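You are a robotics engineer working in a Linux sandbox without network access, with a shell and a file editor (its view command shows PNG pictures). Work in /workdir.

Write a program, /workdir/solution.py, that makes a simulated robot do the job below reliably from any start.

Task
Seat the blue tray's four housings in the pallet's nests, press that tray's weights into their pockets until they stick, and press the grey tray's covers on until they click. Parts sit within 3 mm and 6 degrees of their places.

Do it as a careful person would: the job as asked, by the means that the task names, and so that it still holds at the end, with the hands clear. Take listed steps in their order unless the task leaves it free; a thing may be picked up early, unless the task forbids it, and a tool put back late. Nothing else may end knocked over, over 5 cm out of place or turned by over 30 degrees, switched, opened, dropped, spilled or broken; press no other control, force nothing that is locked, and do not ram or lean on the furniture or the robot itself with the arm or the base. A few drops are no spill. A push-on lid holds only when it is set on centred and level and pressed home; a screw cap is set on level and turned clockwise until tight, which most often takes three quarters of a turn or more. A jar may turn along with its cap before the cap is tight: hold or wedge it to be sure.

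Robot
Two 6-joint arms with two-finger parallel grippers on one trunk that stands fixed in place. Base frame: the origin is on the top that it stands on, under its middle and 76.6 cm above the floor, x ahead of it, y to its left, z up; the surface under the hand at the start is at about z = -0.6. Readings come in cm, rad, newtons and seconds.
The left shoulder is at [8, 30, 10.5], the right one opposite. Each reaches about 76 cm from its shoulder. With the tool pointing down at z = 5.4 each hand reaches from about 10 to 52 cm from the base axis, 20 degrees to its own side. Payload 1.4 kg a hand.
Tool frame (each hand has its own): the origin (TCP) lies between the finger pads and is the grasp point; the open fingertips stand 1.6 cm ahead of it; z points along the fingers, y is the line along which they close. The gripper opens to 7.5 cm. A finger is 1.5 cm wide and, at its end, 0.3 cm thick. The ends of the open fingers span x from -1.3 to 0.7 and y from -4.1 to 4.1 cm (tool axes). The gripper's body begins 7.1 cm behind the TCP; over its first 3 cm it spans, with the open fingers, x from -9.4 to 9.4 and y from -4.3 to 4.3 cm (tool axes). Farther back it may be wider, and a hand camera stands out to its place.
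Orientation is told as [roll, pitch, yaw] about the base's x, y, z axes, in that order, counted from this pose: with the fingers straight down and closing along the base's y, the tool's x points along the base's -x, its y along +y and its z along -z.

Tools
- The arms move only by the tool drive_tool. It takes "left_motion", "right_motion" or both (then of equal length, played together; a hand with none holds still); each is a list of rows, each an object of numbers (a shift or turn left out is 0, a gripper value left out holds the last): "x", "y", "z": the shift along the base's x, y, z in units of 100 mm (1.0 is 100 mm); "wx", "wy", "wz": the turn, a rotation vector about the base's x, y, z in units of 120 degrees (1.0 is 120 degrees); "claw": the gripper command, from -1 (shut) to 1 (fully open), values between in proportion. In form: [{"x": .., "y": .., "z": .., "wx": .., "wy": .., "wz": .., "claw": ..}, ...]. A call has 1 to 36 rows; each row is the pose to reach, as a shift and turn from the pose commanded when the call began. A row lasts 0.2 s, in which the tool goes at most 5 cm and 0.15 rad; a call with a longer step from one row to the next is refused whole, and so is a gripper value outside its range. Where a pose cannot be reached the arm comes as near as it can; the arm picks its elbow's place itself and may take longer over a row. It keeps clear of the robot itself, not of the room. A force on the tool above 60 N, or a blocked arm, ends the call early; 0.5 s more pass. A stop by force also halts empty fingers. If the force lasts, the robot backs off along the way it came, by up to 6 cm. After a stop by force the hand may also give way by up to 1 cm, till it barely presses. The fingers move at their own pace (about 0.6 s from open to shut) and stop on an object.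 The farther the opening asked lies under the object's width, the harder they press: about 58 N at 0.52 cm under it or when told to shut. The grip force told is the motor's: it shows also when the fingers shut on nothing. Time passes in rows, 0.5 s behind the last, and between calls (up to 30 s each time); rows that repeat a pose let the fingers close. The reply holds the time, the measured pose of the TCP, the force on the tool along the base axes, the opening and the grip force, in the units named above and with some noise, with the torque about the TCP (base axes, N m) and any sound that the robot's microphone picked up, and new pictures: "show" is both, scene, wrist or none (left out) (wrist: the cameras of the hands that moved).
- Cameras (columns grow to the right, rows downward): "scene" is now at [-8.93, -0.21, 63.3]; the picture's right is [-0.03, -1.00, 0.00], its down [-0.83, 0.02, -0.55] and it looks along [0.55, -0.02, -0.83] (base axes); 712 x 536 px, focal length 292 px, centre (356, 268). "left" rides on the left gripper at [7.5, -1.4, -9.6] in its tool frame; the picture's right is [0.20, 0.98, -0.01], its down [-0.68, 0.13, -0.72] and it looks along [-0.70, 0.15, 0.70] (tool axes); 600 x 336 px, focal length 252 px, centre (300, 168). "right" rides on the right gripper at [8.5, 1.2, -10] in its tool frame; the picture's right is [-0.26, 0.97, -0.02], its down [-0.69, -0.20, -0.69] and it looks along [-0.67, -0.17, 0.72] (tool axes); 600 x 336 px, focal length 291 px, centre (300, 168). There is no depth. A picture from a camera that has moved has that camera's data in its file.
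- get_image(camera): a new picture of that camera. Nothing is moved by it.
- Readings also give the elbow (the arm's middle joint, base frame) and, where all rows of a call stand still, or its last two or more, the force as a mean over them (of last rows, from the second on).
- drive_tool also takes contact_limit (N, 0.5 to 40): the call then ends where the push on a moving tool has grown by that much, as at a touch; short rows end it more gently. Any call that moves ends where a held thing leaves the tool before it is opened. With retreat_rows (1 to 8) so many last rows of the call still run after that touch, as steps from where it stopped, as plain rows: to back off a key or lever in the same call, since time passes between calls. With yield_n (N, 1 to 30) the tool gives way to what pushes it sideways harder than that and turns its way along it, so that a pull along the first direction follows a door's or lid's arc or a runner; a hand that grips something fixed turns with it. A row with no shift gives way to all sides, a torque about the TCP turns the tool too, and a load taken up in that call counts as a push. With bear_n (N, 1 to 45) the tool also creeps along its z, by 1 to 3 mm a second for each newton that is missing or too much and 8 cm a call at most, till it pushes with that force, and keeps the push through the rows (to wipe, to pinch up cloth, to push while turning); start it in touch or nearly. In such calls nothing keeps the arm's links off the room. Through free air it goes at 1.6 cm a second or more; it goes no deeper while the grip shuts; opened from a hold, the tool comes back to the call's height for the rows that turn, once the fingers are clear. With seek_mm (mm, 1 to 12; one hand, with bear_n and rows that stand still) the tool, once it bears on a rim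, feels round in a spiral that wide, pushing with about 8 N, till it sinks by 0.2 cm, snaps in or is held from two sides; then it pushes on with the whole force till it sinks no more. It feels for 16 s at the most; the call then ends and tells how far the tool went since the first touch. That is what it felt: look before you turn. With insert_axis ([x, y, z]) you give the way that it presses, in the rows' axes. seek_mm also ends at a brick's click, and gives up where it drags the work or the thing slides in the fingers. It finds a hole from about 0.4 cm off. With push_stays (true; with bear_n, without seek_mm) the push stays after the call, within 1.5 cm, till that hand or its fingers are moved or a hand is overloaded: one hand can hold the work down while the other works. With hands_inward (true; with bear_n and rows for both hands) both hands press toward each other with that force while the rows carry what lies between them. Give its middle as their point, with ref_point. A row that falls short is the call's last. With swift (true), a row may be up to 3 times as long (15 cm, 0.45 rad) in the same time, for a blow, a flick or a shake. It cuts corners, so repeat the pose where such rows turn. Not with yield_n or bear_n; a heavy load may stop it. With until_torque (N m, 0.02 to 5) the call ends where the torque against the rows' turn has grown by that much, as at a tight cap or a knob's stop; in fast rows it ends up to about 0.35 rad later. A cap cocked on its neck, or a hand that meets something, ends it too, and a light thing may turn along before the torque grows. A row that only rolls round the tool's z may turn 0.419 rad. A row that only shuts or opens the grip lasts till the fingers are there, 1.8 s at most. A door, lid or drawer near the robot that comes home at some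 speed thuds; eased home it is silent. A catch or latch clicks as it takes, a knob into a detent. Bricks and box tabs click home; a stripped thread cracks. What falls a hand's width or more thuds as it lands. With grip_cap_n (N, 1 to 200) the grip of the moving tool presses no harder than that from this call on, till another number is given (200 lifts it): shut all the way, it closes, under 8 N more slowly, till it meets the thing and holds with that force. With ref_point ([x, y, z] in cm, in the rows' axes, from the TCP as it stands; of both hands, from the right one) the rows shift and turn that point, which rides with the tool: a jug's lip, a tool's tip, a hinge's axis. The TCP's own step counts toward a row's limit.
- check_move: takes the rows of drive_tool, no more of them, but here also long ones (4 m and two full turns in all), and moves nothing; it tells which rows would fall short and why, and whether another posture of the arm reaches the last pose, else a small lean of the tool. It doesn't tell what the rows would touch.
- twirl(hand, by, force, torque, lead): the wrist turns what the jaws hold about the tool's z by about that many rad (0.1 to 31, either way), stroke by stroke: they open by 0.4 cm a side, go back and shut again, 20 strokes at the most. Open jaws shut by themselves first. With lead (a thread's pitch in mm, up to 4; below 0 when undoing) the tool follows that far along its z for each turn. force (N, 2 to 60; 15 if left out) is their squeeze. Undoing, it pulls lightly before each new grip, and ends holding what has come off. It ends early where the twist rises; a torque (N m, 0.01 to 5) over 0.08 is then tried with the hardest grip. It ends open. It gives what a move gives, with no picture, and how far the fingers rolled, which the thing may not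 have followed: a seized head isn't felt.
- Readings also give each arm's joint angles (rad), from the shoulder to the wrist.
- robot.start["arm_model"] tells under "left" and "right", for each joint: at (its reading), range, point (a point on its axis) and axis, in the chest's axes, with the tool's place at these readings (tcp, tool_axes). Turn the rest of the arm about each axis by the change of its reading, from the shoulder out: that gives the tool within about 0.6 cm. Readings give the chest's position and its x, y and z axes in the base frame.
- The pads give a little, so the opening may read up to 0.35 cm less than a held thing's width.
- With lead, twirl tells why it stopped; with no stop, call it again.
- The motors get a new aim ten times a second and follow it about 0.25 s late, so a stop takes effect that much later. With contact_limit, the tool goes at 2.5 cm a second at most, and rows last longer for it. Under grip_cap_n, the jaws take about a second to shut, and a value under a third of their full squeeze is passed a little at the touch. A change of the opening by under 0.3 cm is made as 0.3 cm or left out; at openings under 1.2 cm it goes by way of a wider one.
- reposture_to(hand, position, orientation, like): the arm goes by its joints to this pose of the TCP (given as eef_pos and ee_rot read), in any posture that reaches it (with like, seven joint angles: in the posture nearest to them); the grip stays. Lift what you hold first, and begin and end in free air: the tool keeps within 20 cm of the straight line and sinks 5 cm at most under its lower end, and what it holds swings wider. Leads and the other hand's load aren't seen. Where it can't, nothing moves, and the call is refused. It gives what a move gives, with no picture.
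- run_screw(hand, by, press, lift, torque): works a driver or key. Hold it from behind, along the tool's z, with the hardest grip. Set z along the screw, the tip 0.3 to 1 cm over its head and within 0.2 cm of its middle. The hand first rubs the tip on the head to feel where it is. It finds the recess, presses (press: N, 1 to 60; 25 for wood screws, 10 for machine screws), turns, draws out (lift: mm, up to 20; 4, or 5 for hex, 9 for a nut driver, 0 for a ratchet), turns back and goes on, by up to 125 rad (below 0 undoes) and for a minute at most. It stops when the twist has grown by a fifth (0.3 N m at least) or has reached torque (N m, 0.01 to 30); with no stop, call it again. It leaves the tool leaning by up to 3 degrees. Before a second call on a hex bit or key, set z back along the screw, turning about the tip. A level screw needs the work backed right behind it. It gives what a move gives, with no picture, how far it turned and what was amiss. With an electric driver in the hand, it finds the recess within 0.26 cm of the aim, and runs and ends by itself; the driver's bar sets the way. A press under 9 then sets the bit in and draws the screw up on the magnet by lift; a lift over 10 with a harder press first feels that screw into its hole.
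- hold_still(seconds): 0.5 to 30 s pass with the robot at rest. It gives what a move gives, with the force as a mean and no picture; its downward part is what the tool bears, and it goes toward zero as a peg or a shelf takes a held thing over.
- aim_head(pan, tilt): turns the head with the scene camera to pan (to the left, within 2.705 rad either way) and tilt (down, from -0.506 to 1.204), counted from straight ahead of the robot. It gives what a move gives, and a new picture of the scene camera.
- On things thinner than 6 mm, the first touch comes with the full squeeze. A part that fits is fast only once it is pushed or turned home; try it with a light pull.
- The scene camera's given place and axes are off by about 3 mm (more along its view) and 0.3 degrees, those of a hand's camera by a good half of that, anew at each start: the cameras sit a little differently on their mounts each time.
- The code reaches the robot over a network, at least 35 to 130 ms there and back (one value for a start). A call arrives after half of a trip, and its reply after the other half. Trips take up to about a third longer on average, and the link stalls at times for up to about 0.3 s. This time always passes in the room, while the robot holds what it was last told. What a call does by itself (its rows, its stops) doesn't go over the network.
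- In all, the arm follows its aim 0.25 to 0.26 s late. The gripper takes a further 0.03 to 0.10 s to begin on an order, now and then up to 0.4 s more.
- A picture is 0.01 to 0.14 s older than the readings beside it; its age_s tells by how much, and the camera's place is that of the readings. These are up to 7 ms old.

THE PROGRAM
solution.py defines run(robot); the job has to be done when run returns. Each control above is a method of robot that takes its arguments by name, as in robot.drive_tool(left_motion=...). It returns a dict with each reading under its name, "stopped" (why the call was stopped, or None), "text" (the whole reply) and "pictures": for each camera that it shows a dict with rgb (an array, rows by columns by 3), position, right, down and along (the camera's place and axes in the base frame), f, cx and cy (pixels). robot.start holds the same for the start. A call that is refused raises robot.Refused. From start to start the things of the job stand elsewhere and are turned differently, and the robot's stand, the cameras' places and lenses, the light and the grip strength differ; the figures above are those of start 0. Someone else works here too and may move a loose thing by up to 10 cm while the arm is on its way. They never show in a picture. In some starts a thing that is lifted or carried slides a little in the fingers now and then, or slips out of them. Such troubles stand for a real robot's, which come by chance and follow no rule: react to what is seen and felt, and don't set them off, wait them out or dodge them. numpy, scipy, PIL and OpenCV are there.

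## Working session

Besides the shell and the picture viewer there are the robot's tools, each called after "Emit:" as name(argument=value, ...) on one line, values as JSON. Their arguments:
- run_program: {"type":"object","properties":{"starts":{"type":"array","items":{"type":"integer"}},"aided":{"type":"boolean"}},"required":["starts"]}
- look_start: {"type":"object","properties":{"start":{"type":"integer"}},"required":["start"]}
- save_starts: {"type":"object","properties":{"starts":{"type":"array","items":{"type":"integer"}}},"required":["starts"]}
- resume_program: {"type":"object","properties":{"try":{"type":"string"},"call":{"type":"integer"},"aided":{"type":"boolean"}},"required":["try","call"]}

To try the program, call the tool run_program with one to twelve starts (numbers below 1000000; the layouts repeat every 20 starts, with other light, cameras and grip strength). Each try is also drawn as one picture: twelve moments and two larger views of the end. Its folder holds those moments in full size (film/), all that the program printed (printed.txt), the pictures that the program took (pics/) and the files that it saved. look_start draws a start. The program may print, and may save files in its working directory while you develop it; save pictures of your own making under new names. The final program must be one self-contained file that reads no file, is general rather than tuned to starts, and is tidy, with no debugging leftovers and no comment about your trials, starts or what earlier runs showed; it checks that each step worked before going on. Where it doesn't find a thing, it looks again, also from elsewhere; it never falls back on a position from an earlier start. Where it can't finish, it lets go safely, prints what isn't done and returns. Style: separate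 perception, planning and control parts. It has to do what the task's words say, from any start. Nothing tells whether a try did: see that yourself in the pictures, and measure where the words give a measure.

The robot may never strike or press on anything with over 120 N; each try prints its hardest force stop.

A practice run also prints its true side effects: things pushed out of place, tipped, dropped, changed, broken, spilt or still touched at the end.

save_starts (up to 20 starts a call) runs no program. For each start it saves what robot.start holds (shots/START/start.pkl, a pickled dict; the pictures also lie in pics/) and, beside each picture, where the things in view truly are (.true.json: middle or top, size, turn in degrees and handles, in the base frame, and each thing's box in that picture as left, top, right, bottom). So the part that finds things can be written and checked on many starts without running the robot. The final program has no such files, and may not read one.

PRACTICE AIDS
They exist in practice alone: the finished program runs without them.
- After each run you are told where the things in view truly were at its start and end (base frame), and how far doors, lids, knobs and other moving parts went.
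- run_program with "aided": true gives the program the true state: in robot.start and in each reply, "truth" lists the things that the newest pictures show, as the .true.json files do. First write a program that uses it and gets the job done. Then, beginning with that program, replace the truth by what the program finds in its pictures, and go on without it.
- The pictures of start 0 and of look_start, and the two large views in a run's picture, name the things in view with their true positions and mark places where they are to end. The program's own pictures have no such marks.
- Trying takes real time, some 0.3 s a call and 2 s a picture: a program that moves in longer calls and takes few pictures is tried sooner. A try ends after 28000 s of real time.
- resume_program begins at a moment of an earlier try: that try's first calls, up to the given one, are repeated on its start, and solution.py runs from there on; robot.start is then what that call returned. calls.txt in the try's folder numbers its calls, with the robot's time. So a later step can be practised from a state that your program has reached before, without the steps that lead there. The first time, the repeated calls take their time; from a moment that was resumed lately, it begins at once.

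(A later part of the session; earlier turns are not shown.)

```bash
cd /workdir && ls && wc -l src/*.py && cat dev/fake.py && cat dev/collect.py && cat dev/build.sh
```

```text
__pycache__
dev
pics
runs
shots
solution.py
src
start0
v
  143 src/a_geometry.py
  160 src/b_shapes.py
  228 src/c_vision.py
  362 src/d_world.py
  275 src/e_planning.py
  437 src/f_control.py
 1605 total
# dry run: perfect arm, first scene picture, vision stubbed out
import sys,os,pickle; s=int(sys.argv[1]); os.makedirs('/tmp/fake',exist_ok=True); os.chdir('/tmp/fake')
exec(open('/workdir/solution.py').read())
st=pickle.load(open(f'/workdir/shots/{s}/start.pkl','rb'))
if s in(1,7,10,14): st['pictures']['scene']=pickle.load(open(f'/workdir/runs/011_start{s}/log.pkl','rb'))[2][1]['pictures']['scene']
class R:
    class Refused(Exception): pass
    start=st; r={k:v for k,v in st.items() if k!='pictures'}; r['text']=''; r['stopped']=None
    def get_image(s,camera): return dict(pictures=st['pictures'])
    def drive_tool(s,**kw):
        h='left' if 'left_motion' in kw else 'right'; rows=kw[h+'_motion']; r=s.r
        M=np.array([[x[k] for k in('x','y','z','wx','wy','wz')] for x in rows]); P=frame(r[h+'_eef_pos']+10*M[:,:3],rot(M[:,3:]*120*DEG)@Rotation.from_euler('xyz',r[h+'_ee_rot']).as_matrix()@FINGERS_DOWN)
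        assert norm(np.diff(np.r_[[[0,0,0]],M[:,:3]],axis=0)).max()<.5 and len(rows)<=36
        q,m=_S.job.world.tools[h].chain.inverse(P)
        if m.min()<0: _w('UNREACHABLE',m.min(),q[m.argmin()])
        r[h+'_eef_pos']=origin(P[-1]); r[h+'_ee_rot']=Rotation.from_matrix(P[-1,:3,:3]@FINGERS_DOWN).as_euler('xyz'); r['time']+=.2*len(rows)+.65
        if 'claw' in rows[-1]:
            o=(rows[-1]['claw']+1)*3.75; w=[g.width for G in GRASPS.values() for g in G if abs(g.opening-r[h+'_opening'])<1e-6]
            r[h+'_opening']=w[0] if o==0 and w and any(f.name=='pick' for f in _tb.extract_stack()) else o
        r['heard']='snap' if any(f.name=='push' for f in _tb.extract_stack()) else None
        return dict(r)
World.observe=lambda s,c,*a,**k:(set(s.things),set()); _overlay=lambda *a:None; _S.save=False
run(R()); print('time',R.r['time'],'calls',_S.n,open('out.txt').read().count('UNREACH'))

# ---- drops parts on purpose and photographs them
def _drop(T,rng):
    arm=T.arm; goal=T.over(4.0); _,*arc,end=T.planner.route(arm.tool,goal,T.planner.safe_height(arm.tool,goal))
    up=in_steps([arm.aim,arc[0]],1.6); way=in_steps(arc,4.5); k=len(up)+int(rng.uniform(.2,1.0)*len(way)); aims=(up+way+[end]*3)[:k+2]
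    moves=np.c_[(origin(np.array(aims))-origin(arm.aim))/10,rotvec(np.array(aims)@inv(arm.aim))/(120*DEG)]
    rows=[dict(zip(("x","y","z","wx","wy","wz"),m.tolist()),claw=-1. if i<k else float((arm.tool.opening+1.5)/3.75-1)) for i,m in enumerate(moves)]
    arm.read(arm.robot.drive_tool(**{arm.hand+'_motion':rows})); arm.aim=aims[-1]
    T.part.put(T.world.table,shifted(T.part.pose,origin(aims[k])-origin(aims[-1])),ASTRAY); T.world.lose(T.part)
def _assemble(self):
    W,P=self.world,self.planner; rng=np.random.default_rng(int(abs(origin(W.pallet.pose)[0])*1000)); out=[]
    plan=[(HOUSING,0)]*4+[(WEIGHT,1)]*4+[(COVER,1)]*4 if rng.random()<PLAN else [(HOUSING,0)]*int(rng.integers(0,3))+[(HOUSING,1)]*4
    for sh,drop in plan:
        parts=[p for p in P.loose_parts() if p.shape is sh]
        if not parts: continue
        seats=P.open_seats(HOUSING) if sh is HOUSING else [Seat(h,frame(SEAT_HEIGHT[sh]*UP)) for h in W.all(HOUSING)]
        try:
            m=P.first_move(sh,parts,[seats[rng.integers(len(seats))]] if drop else seats)
            if not m: continue
            T=Transfer(self.use(m[0]),m[1],m[2]); T.pick()
            if not drop: T.place(); continue
            _drop(T,rng); last=W.missing.pop(T.part); views=[]
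            for turn in(0,70,-70):
                T.arm.face(last*FLAT+origin(W.table.pose)+3*UP,25,turn); T.arm.look({}); views.append((_S.n,T.arm.hand,T.arm.camera.pose,T.arm.camera.picture.blocked))
            T.arm.park(NEAR_BERTH); c=W.cameras['scene']; c.take(self.robot.get_image(camera='scene')['pictures']['scene']); W.observe(c,{}); views.append((_S.n,'scene',c.pose,c.picture.blocked))
            out.append(dict(shape=sh.name,last=last,views=views,things=[(t.shape.name,t.pose) for t in W.things],table=W.table.pose,leaflet=P.leaflet,mean=W.belief.mean.copy())); _pk.dump(out,open('drops.pkl','wb'))
        except Setback as e:
            print('Setback',e)
            for a in self.arms.values(): self.put_down(a)
Job.assemble=_assemble
cd /workdir
if [ "$1" = final ]; then cat src/*.py | grep -v '# DEV' > solution.py; else cat src/*.py dev/harness.py $1 > solution.py; echo "$2" >> solution.py; fi
python3 -m py_compile solution.py; wc -l solution.py
```

```bash
cd /workdir && cat src/f_control.py
```

```text
# =============================================================================
# Control: one arm
# =============================================================================

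class Setback(Exception):
    """A step didn't work; the scene has to be looked at anew."""


# Where a hand waits: its bearing from the arm's base in degrees, its distance and its height.
NEAR_BERTH, FAR_BERTH = (60, 26, 13), (85, 37, 13)


class Arm:
    STIFFNESS = np.array([190.0, 190.0, 190.0, 20.0, 20.0, 20.0])      # N m per rad

    def __init__(self, robot, hand, world, planner):
        self.robot, self.hand, self.world, self.planner = robot, hand, world, planner
        self.tool, self.camera = world.tools[hand], world.cameras[hand]
        self.force, self.sounds, self.parked = np.zeros(3), [], None
        self.held_width = 0.0
        self.read(robot.start)
        self.camera.take(robot.start["pictures"][hand])
        self.aim = self.wanted = self.tool.reading
        self.lead = np.zeros(3)

    def read(self, reply):
        axes = Rotation.from_euler("xyz", reply[f"{self.hand}_ee_rot"]).as_matrix() @ FINGERS_DOWN
        self.tool.read(frame(reply[f"{self.hand}_eef_pos"], axes), reply[f"{self.hand}_opening"])
        self.force = np.array(reply.get(f"{self.hand}_mean force", reply[f"{self.hand}_contact_force"]))
        self.sounds.append(str(reply.get("heard") or ""))

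    def drive(self, aims, opening=None):
        """Plays poses as rows. Returns why that ended early, or None."""
        self.parked = None
        for first in range(0, len(aims), 36):
            chunk = np.array(aims[first:first + 36])
            moves = np.c_[(origin(chunk) - origin(self.aim)) / 10, rotvec(chunk @ inv(self.aim)) / (120 * DEG)]
            claw = {} if opening is None else {"claw": float(2 * opening / FULLY_OPEN - 1)}
            rows = [dict(zip(("x", "y", "z", "wx", "wy", "wz"), move.tolist()), **claw) for move in moves]
            try:
                reply = self.robot.drive_tool(**{f"{self.hand}_motion": rows})
            except self.robot.Refused as refusal:
                raise Setback(f"a move was refused ({refusal})") from refusal
            self.read(reply)
            hitch = reply["stopped"] or "out of reach" in reply["text"] and "out of reach"
            self.aim = self.tool.reading if hitch else chunk[-1]
            self.check_load()
            if hitch:
                self.lead = np.zeros(3)
                return hitch
        return None

    def take(self, part, grasp, sigmas):
        """Notes that a part is held now, centred between the fingers."""
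        tool = self.tool.pose
        off_centre = origin(inv(tool) @ part.pose @ grasp.pose @ frame(FINGERTIP))[1]
        part.put(self.tool, shifted(part.pose, -off_centre * tool[:3, 1]), sigmas)
        self.held_width = self.tool.opening

    def check_load(self):
        for part in self.world.held_by(self.tool):
            if self.tool.opening < max(0.5 * self.held_width, self.held_width - 0.4):
                part.put(self.world.table, part.pose, ASTRAY)
                self.world.lose(part)
                raise Setback(f"a {part.shape.name} slipped out of the fingers")

    def release(self):
        self.grip(max(self.tool.opening + 1.0, 2.2))

    def set_down(self, part):
        """Lowers a held part by touch, wherever the hand is, and lets go."""
        free = max(self.force[2], 0)
        goal = self.tool.pose
        for _ in range(int((part.pose[2, 3] - part.shape.foot - self.world.table.pose[2, 3]) / 0.4) + 2):
            goal = shifted(goal, -0.4 * UP)
            self.steer(goal)
            if self.force[2] > free + 7:
                break
        part.put(self.world.table, level(origin(part.pose), yaw_of(part.pose)), NUDGED)
        self.release()
        self.rise(3)

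    def grip(self, opening):
        self.drive([self.aim] * 3, opening)

    def travel(self, goal, opening=None, height=None):
        """Goes over everything to a true pose."""
        height = self.planner.safe_height(self.tool, goal) if height is None else height
        _, *arc, end = self.planner.route(self.tool, goal, height)
        if self.tool.chain.inverse(np.array([*arc[1:], end]))[1].min() < -0.1:
            raise Setback(f"the {self.hand} arm can't get there")
        self.wanted, self.lead = end, np.zeros(3)
        hitch = self.drive(in_steps([self.aim, arc[0]], 1.6) + in_steps(arc, 4.5) + in_steps([arc[-1], end], 1.6) + [end],
                           opening)
        if hitch and norm(origin(end) - origin(self.tool.reading)) > 1:
            raise Setback(f"the {self.hand} arm didn't arrive ({hitch})")

    def steer(self, goal, opening=None, step=1.0):
        """A short straight move that also makes up for what the last one fell short by."""
        self.lead = np.clip(self.lead + 0.6 * (origin(self.wanted) - origin(self.tool.reading)), -0.45, 0.45)
        self.wanted = within_reach(self.tool.chain, self.tool.reading_for(goal)[None])[0]
        aim = self.tool.chain.swung(self.wanted, self.lead)
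        self.drive(in_steps([self.aim, aim], step) + [aim], opening)

    def is_at(self, goal, across, up):
        error = origin(goal) - origin(self.tool.pose)
        return norm(error * FLAT) < across and abs(error[2]) < up

    def settle(self, goal, across, up=0.2):
        for _ in range(7):
            if self.is_at(goal, across, up) or self.force[2] > 14:
                return
            self.steer(goal)

    def rise(self, by, opening=None):
        self.wanted, self.lead = self.tool.reading, np.zeros(3)
        self.steer(shifted(self.tool.pose, by * UP), opening)

    def push(self, forces):
        """Bears on what the tool touches with one force per row, by aiming each soft joint past its place."""
        chain = self.tool.chain
        joints = chain.inverse(self.wanted)[0]
        torques = np.array(forces) @ chain.forward(joints)[1][:, :3].T / 100
        aims = chain.forward(np.clip(joints + torques / self.STIFFNESS, chain.low + 0.02, chain.high - 0.02))[0]
        return self.drive(in_steps([self.aim, *aims], 1.0))

    def press_home(self, limit=46):
        """Presses straight down, harder and harder, till something snaps. Returns whether it did."""
        self.wanted, self.lead = self.tool.reading, np.zeros(3)
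        asked = 0.0
        while not self.snapped() and self.force[2] < limit and asked < 90:
            more = np.clip(limit + 2 - self.force[2], 3, 20 if self.force[2] < 10 else 8)
            if self.push(np.outer(asked + more * np.array([0.5, 1, 1]), -UP)):
                break
            asked += more
        self.push(np.outer([asked / 2, 0], -UP))
        return self.snapped()

    def snapped(self):
        return any("snap" in sound or "click" in sound for sound in self.sounds)

    def look(self, slacks, at_fingers=False):
        """Takes a picture and learns from it. Returns the things seen and those missed."""
        self.camera.take(self.robot.get_image(camera=self.hand)["pictures"][self.hand])
        if at_fingers:
            self.world.measure_fingers(self.camera)
        return self.world.observe(self.camera, slacks)

    def face(self, place, distance, turn):
        goal = self.planner.viewpoint(self.camera, place, distance, turn)
        self.travel(goal, FULLY_OPEN, max(goal[2, 3], self.planner.safe_height(self.tool, goal)))

    def park(self, berth):
        if self.parked is not berth:
            bearing, distance, height = berth
            bearing *= 1 if self.hand == "left" else -1
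            tip = self.tool.chain.points[0] * FLAT + rot(bearing * DEG * UP) @ [distance, 0, height]
            self.travel(tool_pose(tip, bearing), height=height)
            self.parked = berth


# =============================================================================
# Control: the job
# =============================================================================

# How far a part may shift and turn as the fingers close on it, as it is let go, and once it is home.
IN_GRIP = {HOUSING: spread(0.4, 0.5, 6, 5), WEIGHT: spread(0.12, 0.1, 2.5, 2), COVER: spread(0.15, 0.12, 3, 4)}
LET_GO = {HOUSING: spread(0.3, 0.3, 4, 4), WEIGHT: spread(0.1, 0.15, 3, 2), COVER: spread(0.15, 0.15, 2, 2)}
HOME = {HOUSING: spread(0.04, 0.02, 0.3, 1.3), WEIGHT: spread(0.1, 0.02, 0.3, 2), COVER: spread(0.05, 0.02, 0.3, 0.7)}
# How far work on them may shift the things underneath.
JOLT = {PALLET: spread(0.03, 0, 0, 0.15), HOUSING: spread(0.015, 0, 0, 0.5)}
# How far a part may seem to lie off its seat (see Seat.offset): as it is let go, and after it has snapped in.
SEATED = {HOUSING: (0.25, 0.25, 4.0, 4.5), WEIGHT: (0.22, 0.35, 5.0, 5.0)}
SNAPPED = (0.4, 0.45, 8.0, 8.0)
# How far over its seat a part is lined up, and how far beside its seat's middle a cover is tried (tool axes).
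LINE_UP = {HOUSING: 1.2, WEIGHT: 0.65, COVER: 0.95}
COVER_TRIES = ((0, 0), (0, 0), (-0.16, 0), (0.16, 0), (0, 0.14), (0, -0.14))
MOST_MOVES = 45


class Transfer:
    """One arm taking one part to a seat and making it fast there."""

    def __init__(self, arm, part, seat):
        self.arm, self.part, self.seat, self.shape = arm, part, seat, part.shape
        self.world, self.planner = arm.world, arm.planner

    def look(self, slack=NUDGED):
        return self.arm.look({self.part: slack})

    def expect_part(self, where):
        seen, _ = self.look()
        if self.part not in seen:
            self.world.lose(self.part)
            raise Setback(f"a {self.shape.name} isn't {where}")

    def pick(self):
        arm, part = self.arm, self.part
        _, grasp, self.seat = self.planner.best_grasp(arm.tool, part, self.seat)
        clear = self.shape.top - origin(grasp.pose @ frame(FINGERTIP))[2]

        def above(gap):
            return shifted(part.pose @ grasp.pose, (clear + gap) * UP)

        if part.strayed:
            arm.travel(above(7), FULLY_OPEN)
            self.expect_part("where it was seen")
            _, grasp, self.seat = self.planner.best_grasp(arm.tool, part, self.seat)
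        arm.travel(above(3.5), grasp.opening)
        self.expect_part("where it was seen")
        arm.settle(above(0.7), 0.25)
        self.expect_part("where it was seen")
        arm.settle(above(0.7), 0.3, 0.3)
        if not self.close_on(grasp):
            arm.rise(clear + 1)
            part.loosen(LET_GO[self.shape])
            raise Setback(f"the fingers missed a {self.shape.name}")
        self.planner.note_taking(part)
        arm.take(part, grasp, IN_GRIP[self.shape])
        arm.rise(1.5)
        self.look()

    def close_on(self, grasp):
        """Grips the part; goes higher where the fingers catch what lies beside it, and deeper where they miss it."""
        arm = self.arm
        lift = 0.14 if self.shape is WEIGHT and isinstance(self.part.parent, Thing) else 0.0
        for _ in range(3):
            arm.settle(shifted(self.part.pose @ grasp.pose, lift * UP), 0.2, 0.15 if self.shape is HOUSING else 0.06)
            arm.grip(0)
            excess = arm.tool.opening - grasp.width
            if abs(excess) < 0.22:
                return True
            arm.grip(grasp.opening)
            lift += 0.13 * np.sign(excess)
        return False

    def place(self):
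        self.bring()
        self.arm.sounds.clear()
        if self.shape is COVER and self.seat.final:
            self.click_on()
            return
        self.lower()
        self.let_go()
        if self.seat.final and (self.seat.offset(self.part) < SEATED[self.shape]).all():
            if self.shape is HOUSING:
                self.part.fast = True
            else:
                self.press_in()

    def over(self, gap, aside=(0, 0)):
        """The tool pose that holds the part that far over its seat."""
        tool = self.arm.tool.pose
        return shifted(self.seat.pose, gap * UP + tool[:3, :2] @ aside * FLAT) @ inv(self.part.pose) @ tool

    def look_at_seat(self):
        seen, missed = self.look()
        if self.part in missed and self.shape is not WEIGHT:
            raise Setback(f"a {self.shape.name} has shifted in the fingers")
        votes = [thing in seen for thing in seen | missed if thing.rides_on(self.world.pallet)]
        if self.seat.final and self.seat.parent not in seen and 2 * sum(votes) < len(votes):
            raise Setback(f"the seat for a {self.shape.name} isn't where it was")

    def bring(self):
        self.arm.travel(self.over(4.0))
        self.part.loosen(IN_GRIP[self.shape] / 3)
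        self.look_at_seat()

    def lower(self, aside=(0, 0)):
        """Lines the part up just over its seat, and lowers it till it touches."""
        arm, start = self.arm, LINE_UP[self.shape]
        tolerance, step = (0.2, 0.4) if self.shape is HOUSING or not self.seat.final else (0.07, 0.17)
        for _ in range(4):
            arm.settle(self.over(start, aside), tolerance)
            self.look_at_seat()
            if arm.is_at(self.over(start, aside), 1.5 * tolerance, 0.3):
                break
        free = max(arm.force[2], 0)
        for gap in np.arange(start - step, -0.1, -step):
            arm.steer(self.over(gap, aside))
            if arm.force[2] > free + 6:
                break

    def let_go(self, home=False):
        arm, part, seat = self.arm, self.part, self.seat
        if home or self.shape is HOUSING and seat.final:
            part.put(seat.parent, seat.pose, HOME[self.shape])
        else:
            aside = (origin(part.pose) - origin(seat.pose)) * FLAT
            part.put(seat.parent, shifted(seat.pose, aside), LET_GO[self.shape])
        arm.release()
        arm.rise(3.0 if self.shape is HOUSING else 1.5)
        for thing in self.world.things:
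            if thing is not part and part.rides_on(thing):
                thing.loosen(JOLT[thing.shape])
        self.expect_part("where it was let go")

    def confirm_snap(self):
        if self.arm.snapped() and (self.seat.offset(self.part) < SNAPPED).all():
            self.part.put(self.seat.parent, self.seat.pose, HOME[self.shape], fast=True)

    def click_on(self):
        for aside in COVER_TRIES:
            self.lower(aside)
            if self.arm.press_home():
                break
            if aside is not COVER_TRIES[-1]:
                self.arm.rise(2.5)
                self.part.loosen(IN_GRIP[COVER] / 2)
                self.look_at_seat()
        self.let_go(home=self.arm.snapped())
        self.confirm_snap()

    def press_in(self):
        """Presses on a part that lies in its seat with the shut fingers."""
        arm = self.arm
        goal = self.seat.pose @ self.planner.best_press(arm.tool, self.seat.pose, self.part)
        arm.steer(shifted(goal, 1.0 * UP), 0)
        arm.settle(shifted(goal, 0.5 * UP), 0.15)
        arm.steer(goal)
        arm.press_home()
        arm.rise(3)
        self.part.loosen(LET_GO[self.shape])
        self.expect_part("where it was pressed")
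        self.confirm_snap()


class Job:
    def __init__(self, robot):
        self.robot = robot
        self.world = World(robot.start)
        self.planner = Planner(self.world)
        self.arms = {hand: Arm(robot, hand, self.world, self.planner) for hand in self.world.tools}

    def run(self):
        try:
            self.take_stock()
            self.world.measure_leaflet(self.world.cameras["scene"])
            self.planner.leaflet = self.world.leaflet.pose
            for hand in ("right", "left"):
                self.calibrate(hand)
            self.assemble()
        except Setback as trouble:
            print(f"Giving up: {trouble}.")
        for arm in self.arms.values():
            self.stand_down(arm)
        self.report()

    def use(self, hand):
        """Gets the other arm out of a hand's way."""
        for arm in self.arms.values():
            if arm.hand != hand and not arm.parked:
                arm.park(NEAR_BERTH)
        return self.arms[hand]

    def take_stock(self):
        """Checks everything from above, and searches for what is missing from more and more sides."""
        world, scene = self.world, self.world.cameras["scene"]
        doubted = {thing for thing in world.things if not thing.fast and not isinstance(thing.parent, Tool)}
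        for berth in (NEAR_BERTH, FAR_BERTH):
            for arm in self.arms.values():
                arm.park(berth)
            scene.take(self.robot.get_image(camera="scene")["pictures"]["scene"])
            doubted &= world.observe(scene, {})[1]
            while doubted and berth is FAR_BERTH:
                world.lose(doubted.pop())
            world.search(scene)
            if not world.missing and not doubted:
                return
        for place in self.planner.places_to_search():
            if world.missing:
                self.search_by_hand(place)
        if world.pallet in world.missing:
            raise Setback("the pallet is nowhere to be seen")

    def search_by_hand(self, place):
        arm = self.use("left" if place[1] > 0 else "right")
        arm.face(place, 27, 0)
        arm.look({})
        self.world.search(arm.camera)

    def calibrate(self, hand):
        """Looks at the pallet from a few sides, to learn where an arm's tool and camera truly are."""
        for distance, turn in ((24, 0), (21, 45), (21, -45)):
            arm = self.use(hand)
            arm.face(origin(self.world.pallet.pose), distance, turn)
            seen, _ = arm.look({}, at_fingers=True)
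            if self.world.pallet not in seen:
                self.take_stock()

    def assemble(self):
        in_doubt = False
        for _ in range(MOST_MOVES):
            try:
                if in_doubt:
                    self.take_stock()
                    for arm in self.arms.values():
                        self.put_down(arm)
                move = self.planner.next_move()
                if move:
                    hand, part, seat = move
                    transfer = Transfer(self.use(hand), part, seat)
                    transfer.pick()
                    transfer.place()
                elif in_doubt:
                    return
                in_doubt = not move
            except Setback as trouble:
                print(f"Setback: {trouble}.")
                in_doubt = True

    def put_down(self, arm):
        """Frees a hand that still holds a part."""
        for part in self.world.held_by(arm.tool):
            spot = self.planner.best_spot(arm.tool, part)
            if spot:
                self.use(arm.hand).travel(Transfer(arm, part, spot).over(3.0))
            arm.set_down(part)

    def stand_down(self, arm):
        try:
            self.put_down(arm)
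            if not arm.parked:
                arm.park(NEAR_BERTH)
        except Setback as trouble:
            print(f"Setback: {trouble}.")

    def report(self):
        undone = {shape: len(NESTS) - sum(part.fast for part in self.world.all(shape)) for shape in PARTS}
        if any(undone.values()):
            print("Not done:", ", ".join(f"{count} {shape.name}(s)" for shape, count in undone.items() if count))
        else:
            print("All housings are seated, with their weights stuck and their covers clicked on.")


def run(robot):
    Job(robot).run()
```

```bash
cd /workdir && cat src/d_world.py
```

```text
# =============================================================================
# Perception: where things are, and how the arms' readings err
# =============================================================================

def spread(across, up, tilt, turn):
    """Standard deviations of a pose: two in cm, two in degrees."""
    return np.array([across, across, up, tilt * DEG, tilt * DEG, turn * DEG])


FIT_NOISE = spread(0.015, 0.015, 0.25, 0.15)
CREEP = spread(0.01, 0.002, 0.02, 0.05)
NUDGED = spread(0.5, 0.3, 5, 7)
ASTRAY = spread(1.0, 1.2, 6, 8)
STRAY_RANGE = 14                # how far from its last place a part is searched for
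SEEN, FOUND = 0.6, 0.75         # the support that a fit needs where a thing is expected, and elsewhere


class Belief:
    """One Gaussian over all that is unknown (an iterated Kalman filter)."""

    def __init__(self):
        self.mean, self.covariance = np.zeros(0), np.zeros((0, 0))

    def add(self, sigmas):
        slot = len(self.mean) + np.arange(len(sigmas))
        self.mean, self.covariance = np.pad(self.mean, (0, len(slot))), np.pad(self.covariance, (0, len(slot)))
        self.loosen(slot, sigmas)
        return slot

    def loosen(self, slot, sigmas):
        self.covariance[slot, slot] += np.square(sigmas)

    def saved(self):
        return self.mean.copy(), self.covariance.copy()

    def restore(self, saved):
        self.mean, self.covariance = map(np.copy, saved)

    def renew(self, slot, sigmas, kept=0.0):
        """Forgets a slot's values, all but a share that is kept."""
        kept = np.broadcast_to(kept, slot.shape)
        self.mean[slot] *= kept
        self.covariance[slot] *= kept[:, None]
        self.covariance[:, slot] *= kept
        self.loosen(slot, sigmas * np.sqrt(1 - kept ** 2))

    def expect(self, model):
        """The pose that a model gives, its slope against the unknowns, and its covariance."""
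        poses = model(self.mean + np.eye(len(self.mean) + 1, len(self.mean), -1) * 1e-5)
        slope = untwist(inv(poses[0]) @ poses[1:]).T / 1e-5
        return poses[0], slope, slope @ self.covariance @ slope.T + np.diag(FIT_NOISE ** 2)

    def absorb(self, model, fit):
        before = self.mean
        for _ in range(3):
            pose, slope, expected = self.expect(model)
            gain = np.linalg.solve(expected, slope @ self.covariance).T
            self.mean = before + gain @ (untwist(inv(pose) @ fit.pose) + slope @ (self.mean - before))
        kept = np.eye(len(before)) - gain @ slope
        self.covariance = (kept @ self.covariance @ kept.T
                           + gain @ (fit.covariance + np.diag(FIT_NOISE ** 2)) @ gain.T)


class Located:
    """Something whose pose follows from the belief."""

    def __init__(self, belief):
        self.belief = belief

    def pose_for(self, values):
        raise NotImplementedError

    @property
    def pose(self):
        return self.pose_for(self.belief.mean)


class Table(Located):
    def __init__(self, belief):
        super().__init__(belief)
        self.slot = belief.add([0.7])

    def pose_for(self, values):
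        return frame((values[..., self.slot] - 0.5) * UP)


class Tool(Located):
    """An arm's true tool pose: the read one, put right for offsets, sag and play in the joints."""
    PLAY = np.array([0.002, 0.0015, 0.0015, 0.003, 0.003, 0.003])
    WARP = spread(0.15, 0.1, 0.3, 0.3)          # what else changes with the posture
    STRETCH = spread(0.8, 0.2, 0.5, 1.0)        # and what comes on top of it as the elbow straightens

    def __init__(self, belief, chain):
        super().__init__(belief)
        self.chain, self.joints, self.reading, self.opening = chain, chain.home, chain.tool, FULLY_OPEN
        self.offset = belief.add([0.01, 0.025, 0.02, 0.06, 0.04, 0.06])
        self.sag = belief.add([1e-5, 2e-4, 4e-4, 1e-3, 7e-4, 1e-4])
        self.base = belief.add([0.4, 0.4, 0.4, 0.006, 0.016, 0.006])
        self.play, self.warp, self.stretch = map(belief.add, (self.PLAY, self.WARP, self.STRETCH))

    def read(self, reading, opening):
        joints = self.chain.inverse(reading)[0]
        self.belief.renew(self.play, self.PLAY, 0.98 * np.exp(-abs(joints - self.joints) / 0.004))
        self.belief.renew(self.warp, self.WARP, np.exp(-(norm(joints - self.joints) / 0.6) ** 2))
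        self.joints, self.reading, self.opening = joints, reading, opening

    def loosen(self, sigmas):
        self.belief.loosen(self.warp, sigmas)

    def _bent(self, joints, values, play):
        levers = self.chain.forward(joints)[1][..., 2]
        return self.chain.forward(joints + values[..., self.offset] + values[..., self.sag] * levers + play)[0]

    def _base(self, values):
        bent_home = self._bent(self.chain.home, values, 0)
        return frame(origin(self.chain.tool)) @ twist(values[..., self.base]) @ frame(-origin(bent_home))

    def _warp(self, values):
        """The correction that holds near the present posture alone."""
        straight = (max(1.35 - self.joints[2], 0) / 0.5) ** 2
        here = origin(self.reading)
        return frame(here) @ twist(values[..., self.warp] + straight * values[..., self.stretch]) @ frame(-here)

    def pose_for(self, values):
        return self._warp(values) @ self._base(values) @ self._bent(self.joints, values, values[..., self.play])

    def joints_for(self, poses):
        """The joint readings that bring the tool to true poses, and their margin to the limits."""
        values = self.belief.mean
        bent, margin = self.chain.inverse(inv(self._warp(values) @ self._base(values)) @ poses)
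        joints = unsagged = bent - values[self.offset] - values[self.play]
        for _ in range(2):
            joints = unsagged - values[self.sag] * self.chain.forward(joints)[1][..., 2]
        room = np.minimum(joints - self.chain.low, self.chain.high - joints).min(-1)
        return joints, np.where(margin > -1, room, -1.0)

    def reading_for(self, pose):
        joints, margin = self.joints_for(pose)
        return self.chain.forward(joints)[0] if margin > -1 else pose @ inv(self.pose) @ self.reading


class Attached(Located):
    """Something that sits on, in or is held by a parent."""

    def __init__(self, belief, parent, anchor, sigmas):
        super().__init__(belief)
        self.parent, self.anchor, self.slot = parent, anchor, belief.add(sigmas)

    def pose_for(self, values):
        own = self.anchor @ twist(values[..., self.slot])
        return self.parent.pose_for(values) @ own if self.parent else own


class Camera(Attached):
    def __init__(self, belief, tool, sigmas):
        super().__init__(belief, tool, np.eye(4), sigmas)
        self.picture = self.first_picture = None

    def take(self, data):
        self.picture = Picture(data)
        self.first_picture = self.first_picture or self.picture
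        self.anchor = self.picture.told
        if self.parent:
            self.anchor = inv(self.parent.reading) @ self.anchor

    def mask_gripper(self):
        if self.parent:
            self.picture.block_out(apply(inv(self.pose) @ self.parent.pose, gripper_blocks(self.parent.opening)))

    def view_of(self, target):
        """The model for a target's pose in this camera's frame."""
        return lambda values: inv(self.pose_for(values)) @ target.pose_for(values)

    def outline_of(self, shape):
        return shape.outline if self.parent else shape.from_afar or shape.outline


class Thing(Attached):
    def __init__(self, belief, shape, parent):
        super().__init__(belief, parent, np.eye(4), np.zeros(6))
        self.shape = shape
        self.fast = False       # seated, stuck or clicked on its parent
        self.strayed = False    # it has been missed where it should have been

    def put(self, parent, pose, sigmas, fast=False):
        self.parent, self.anchor, self.fast = parent, inv(parent.pose) @ pose, fast
        self.belief.renew(self.slot, sigmas)

    def loosen(self, sigmas):
        self.belief.loosen(self.slot, sigmas)

    def rides_on(self, other):
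        return self is other or isinstance(self.parent, Thing) and self.parent.rides_on(other)


class World:
    """What the cameras have shown so far."""

    def __init__(self, start):
        self.belief = Belief()
        self.table = Table(self.belief)
        self.tools = {hand: Tool(self.belief, Chain(start, hand)) for hand in ("left", "right")}
        self.cameras = {hand: Camera(self.belief, tool, spread(0.1, 0.2, 0.15, 0.15))
                        for hand, tool in self.tools.items()}
        self.cameras["scene"] = Camera(self.belief, None, spread(0.2, 0.4, 0.3, 0.3))
        self.pallet = Thing(self.belief, PALLET, self.table)
        self.leaflet = Thing(self.belief, None, self.table)
        self.things = []        # those whose place is known; the others are missing, each with its last place
        self.missing = dict.fromkeys([self.pallet] + [Thing(self.belief, shape, self.table)
                                                      for shape in PARTS for _ in NESTS])

    def all(self, shape):
        return [thing for thing in self.things if thing.shape is shape]

    def held_by(self, tool):
        return [thing for thing in self.things if thing.parent is tool]

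    def lose(self, thing):
        self.things.remove(thing)
        self.missing[thing], thing.fast, thing.strayed = origin(thing.pose), False, True

    def visible_outline(self, camera, thing):
        """The stretch of a thing's outline that the camera's last picture should show well, or None."""
        picture, lens, pose, outline = camera.picture, camera.pose, thing.pose, camera.outline_of(thing.shape)
        eye = origin(inv(pose) @ lens)
        outline = outline[outline.shown_to(eye)]
        points = apply(inv(lens) @ pose, outline.points)
        shown = picture.shows(picture.pixels(points)) & (points[:, 2] > 3) & (unit(eye - outline.points)[:, 2] > 0.4)
        for other in self.things:
            if shown.any():
                into = inv(other.pose)
                shown &= ~other.shape.hides(apply(into @ pose, outline.points), origin(into @ lens), other is thing)
        enough = 0.06 if thing.shape is PALLET else 0.35
        return outline[shown] if shown.mean() > enough else None

    def _measure(self, camera, target, outline, slack=np.zeros(6), support=SEEN):
        pose, _, covariance = self.belief.expect(camera.view_of(target))
        covariance = covariance + np.diag(slack ** 2)
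        fit = fit_outline(camera.picture, outline, pose, covariance)
        change = untwist(inv(pose) @ fit.pose)
        surprise = change @ np.linalg.solve(covariance, change)
        note(fit, target, len(outline), fit.support, surprise, change, slack.any())  # DEV
        if fit.support < support or surprise > 30:
            return False
        target.loosen(slack)
        self.belief.absorb(camera.view_of(target), fit)
        return True

    def measure(self, camera, thing, **leeway):
        """Looks for a thing at its expected place, give or take a slack, and learns from it if it is there."""
        outline = self.visible_outline(camera, thing)
        return outline is not None and self._measure(camera, thing, outline, **leeway)

    def measure_leaflet(self, camera):
        self.leaflet.put(self.table, self.pallet.pose @ frame((15.3, 11.5, -PALLET.foot)), spread(1.2, 0.05, 0.2, 2.5))
        self._measure(camera, self.leaflet, LEAFLET, support=0.4)

    def measure_fingers(self, camera):
        return self._measure(camera, camera.parent, open_fingers())

    def observe(self, camera, slacks):
        """Learns from the camera's last picture, allowing some things a slack. Returns those seen and those missed."""
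        def prominence(thing):
            outline = self.visible_outline(camera, thing)
            return len(outline) / norm(origin(thing.pose) - origin(camera.pose)) if outline else 0

        def attempt():
            return [thing for thing in due if not self.measure(camera, thing)], self.belief.saved()

        camera.mask_gripper()
        for thing in self.things:
            thing.loosen(CREEP)
        ranks = {thing: prominence(thing) for thing in self.things}
        due = sorted(filter(ranks.get, ranks), key=lambda thing: (thing.parent is not camera.parent, -ranks[thing]))
        before = self.belief.saved()
        missed, after = attempt()
        landmarks = [thing in missed for thing in due if thing.parent is not camera.parent]
        if camera.parent and sum(landmarks) >= max(2, len(landmarks) / 2):
            self.belief.restore(before)
            camera.parent.loosen(5 * Tool.WARP)
            missed, after = min((missed, after), attempt(), key=lambda outcome: len(outcome[0]))
            self.belief.restore(after)
        missed = {thing for thing in missed
                  if not (thing in slacks and self.measure(camera, thing, slack=slacks[thing]))}
        return set(due) - missed, missed

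    def likely_places(self, camera, shape, places, on_tray):
        """Those of the places where the last picture has a shape's colour, and perhaps its tray's round it."""
        picture, view = camera.picture, inv(camera.pose)
        own, tray = colour_masks(picture)
        a, b, _ = shape.slices[0]

        def share(mask, ring):
            return share_of(mask, picture, apply(view, places)[:, None] + ring.points @ view[:3, :3].T)

        inner = 0.6 if shape is WEIGHT else 0.85
        face = joined(*map(oval(inner * a, inner * b, 0, count=12).moved, shape.middles))
        places = places[share(own[shape], face) > 0.55]
        if not on_tray:
            return places
        surround = oval(a + 1.2, b + 1.2, -0.6 * shape.foot, count=24)
        return places[share(tray[shape], surround) > (0.2 if shape is HOUSING else 0.5)]

    def grid(self, shape, near, radius):
        """Places round a point, at the height at which a shape rests."""
        steps = np.arange(-radius, radius, 0.3 if shape is WEIGHT else 0.45)
        places = np.stack(np.meshgrid(steps, steps, 0.0), -1).reshape(-1, 3)
        return places[norm(places) < radius] + near * FLAT + origin(self.table.pose) + shape.rest * UP

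    def lay_there_at_first(self, thing):
        """Whether the first overview already shows something like a thing at the thing's place."""
        scene = self.cameras["scene"]
        pose, _, covariance = self.belief.expect(scene.view_of(thing))
        outline = scene.outline_of(thing.shape)
        outline = outline[outline.shown_to(origin(inv(pose)))]
        return fit_outline(scene.first_picture, outline, pose, covariance).support > SEEN

    def identify(self, camera, thing, poses, sigmas, stray=False):
        """Takes a missing thing to be at the first of the poses that the last picture bears out."""
        for pose in poses:
            if any(apart(pose, other.pose) < 1.6 * thing.shape.slices[0][1] for other in self.all(thing.shape)):
                continue
            before = self.belief.saved()
            thing.put(self.table, pose, sigmas)
            self.things.append(thing)
            if self.measure(camera, thing, support=FOUND) and not (stray and self.lay_there_at_first(thing)):
                thing.loosen(spread(0.1, 0, 0, 4 if thing.shape is HOUSING else 1))
                del self.missing[thing]
                return
            self.things.remove(thing)
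            self.belief.restore(before)

    def search_pallet(self, camera):
        last = self.missing[self.pallet]
        if last is None:
            places = self.likely_places(camera, PALLET, self.grid(PALLET, np.array([30.0, 0, 0]), 40), False)
            outline = PALLET.outline
        else:
            places, outline = self.grid(PALLET, last, STRAY_RANGE), self.visible_outline(camera, self.pallet)
        poses = sweep(camera.picture, camera.pose, outline or PALLET.outline, places)
        self.identify(camera, self.pallet, poses, spread(0.5, 0.05, 0.05, 8))

    def search(self, camera):
        """Searches the last picture for what is missing: for parts on their trays, then near their last places."""
        def poses(shape, near, radius, on_tray):
            places = self.likely_places(camera, shape, self.grid(shape, near, radius), on_tray)
            yield from sweep(camera.picture, camera.pose, camera.outline_of(shape), places)

        if self.pallet in self.missing:
            self.search_pallet(camera)
        if self.pallet in self.missing:
            return
        on_trays = {shape: poses(shape, origin(self.pallet.pose), 38 if shape is COVER else 47, True) for shape in PARTS}
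        for part, last in list(self.missing.items()):
            if last is None:
                self.identify(camera, part, on_trays[part.shape], spread(0.5, 0.05, 0.7, 8))
                continue
            self.identify(camera, part, poses(part.shape, last, STRAY_RANGE, True), ASTRAY)
            if part in self.missing:
                self.identify(camera, part, poses(part.shape, last, STRAY_RANGE, False), ASTRAY, stray=True)
```

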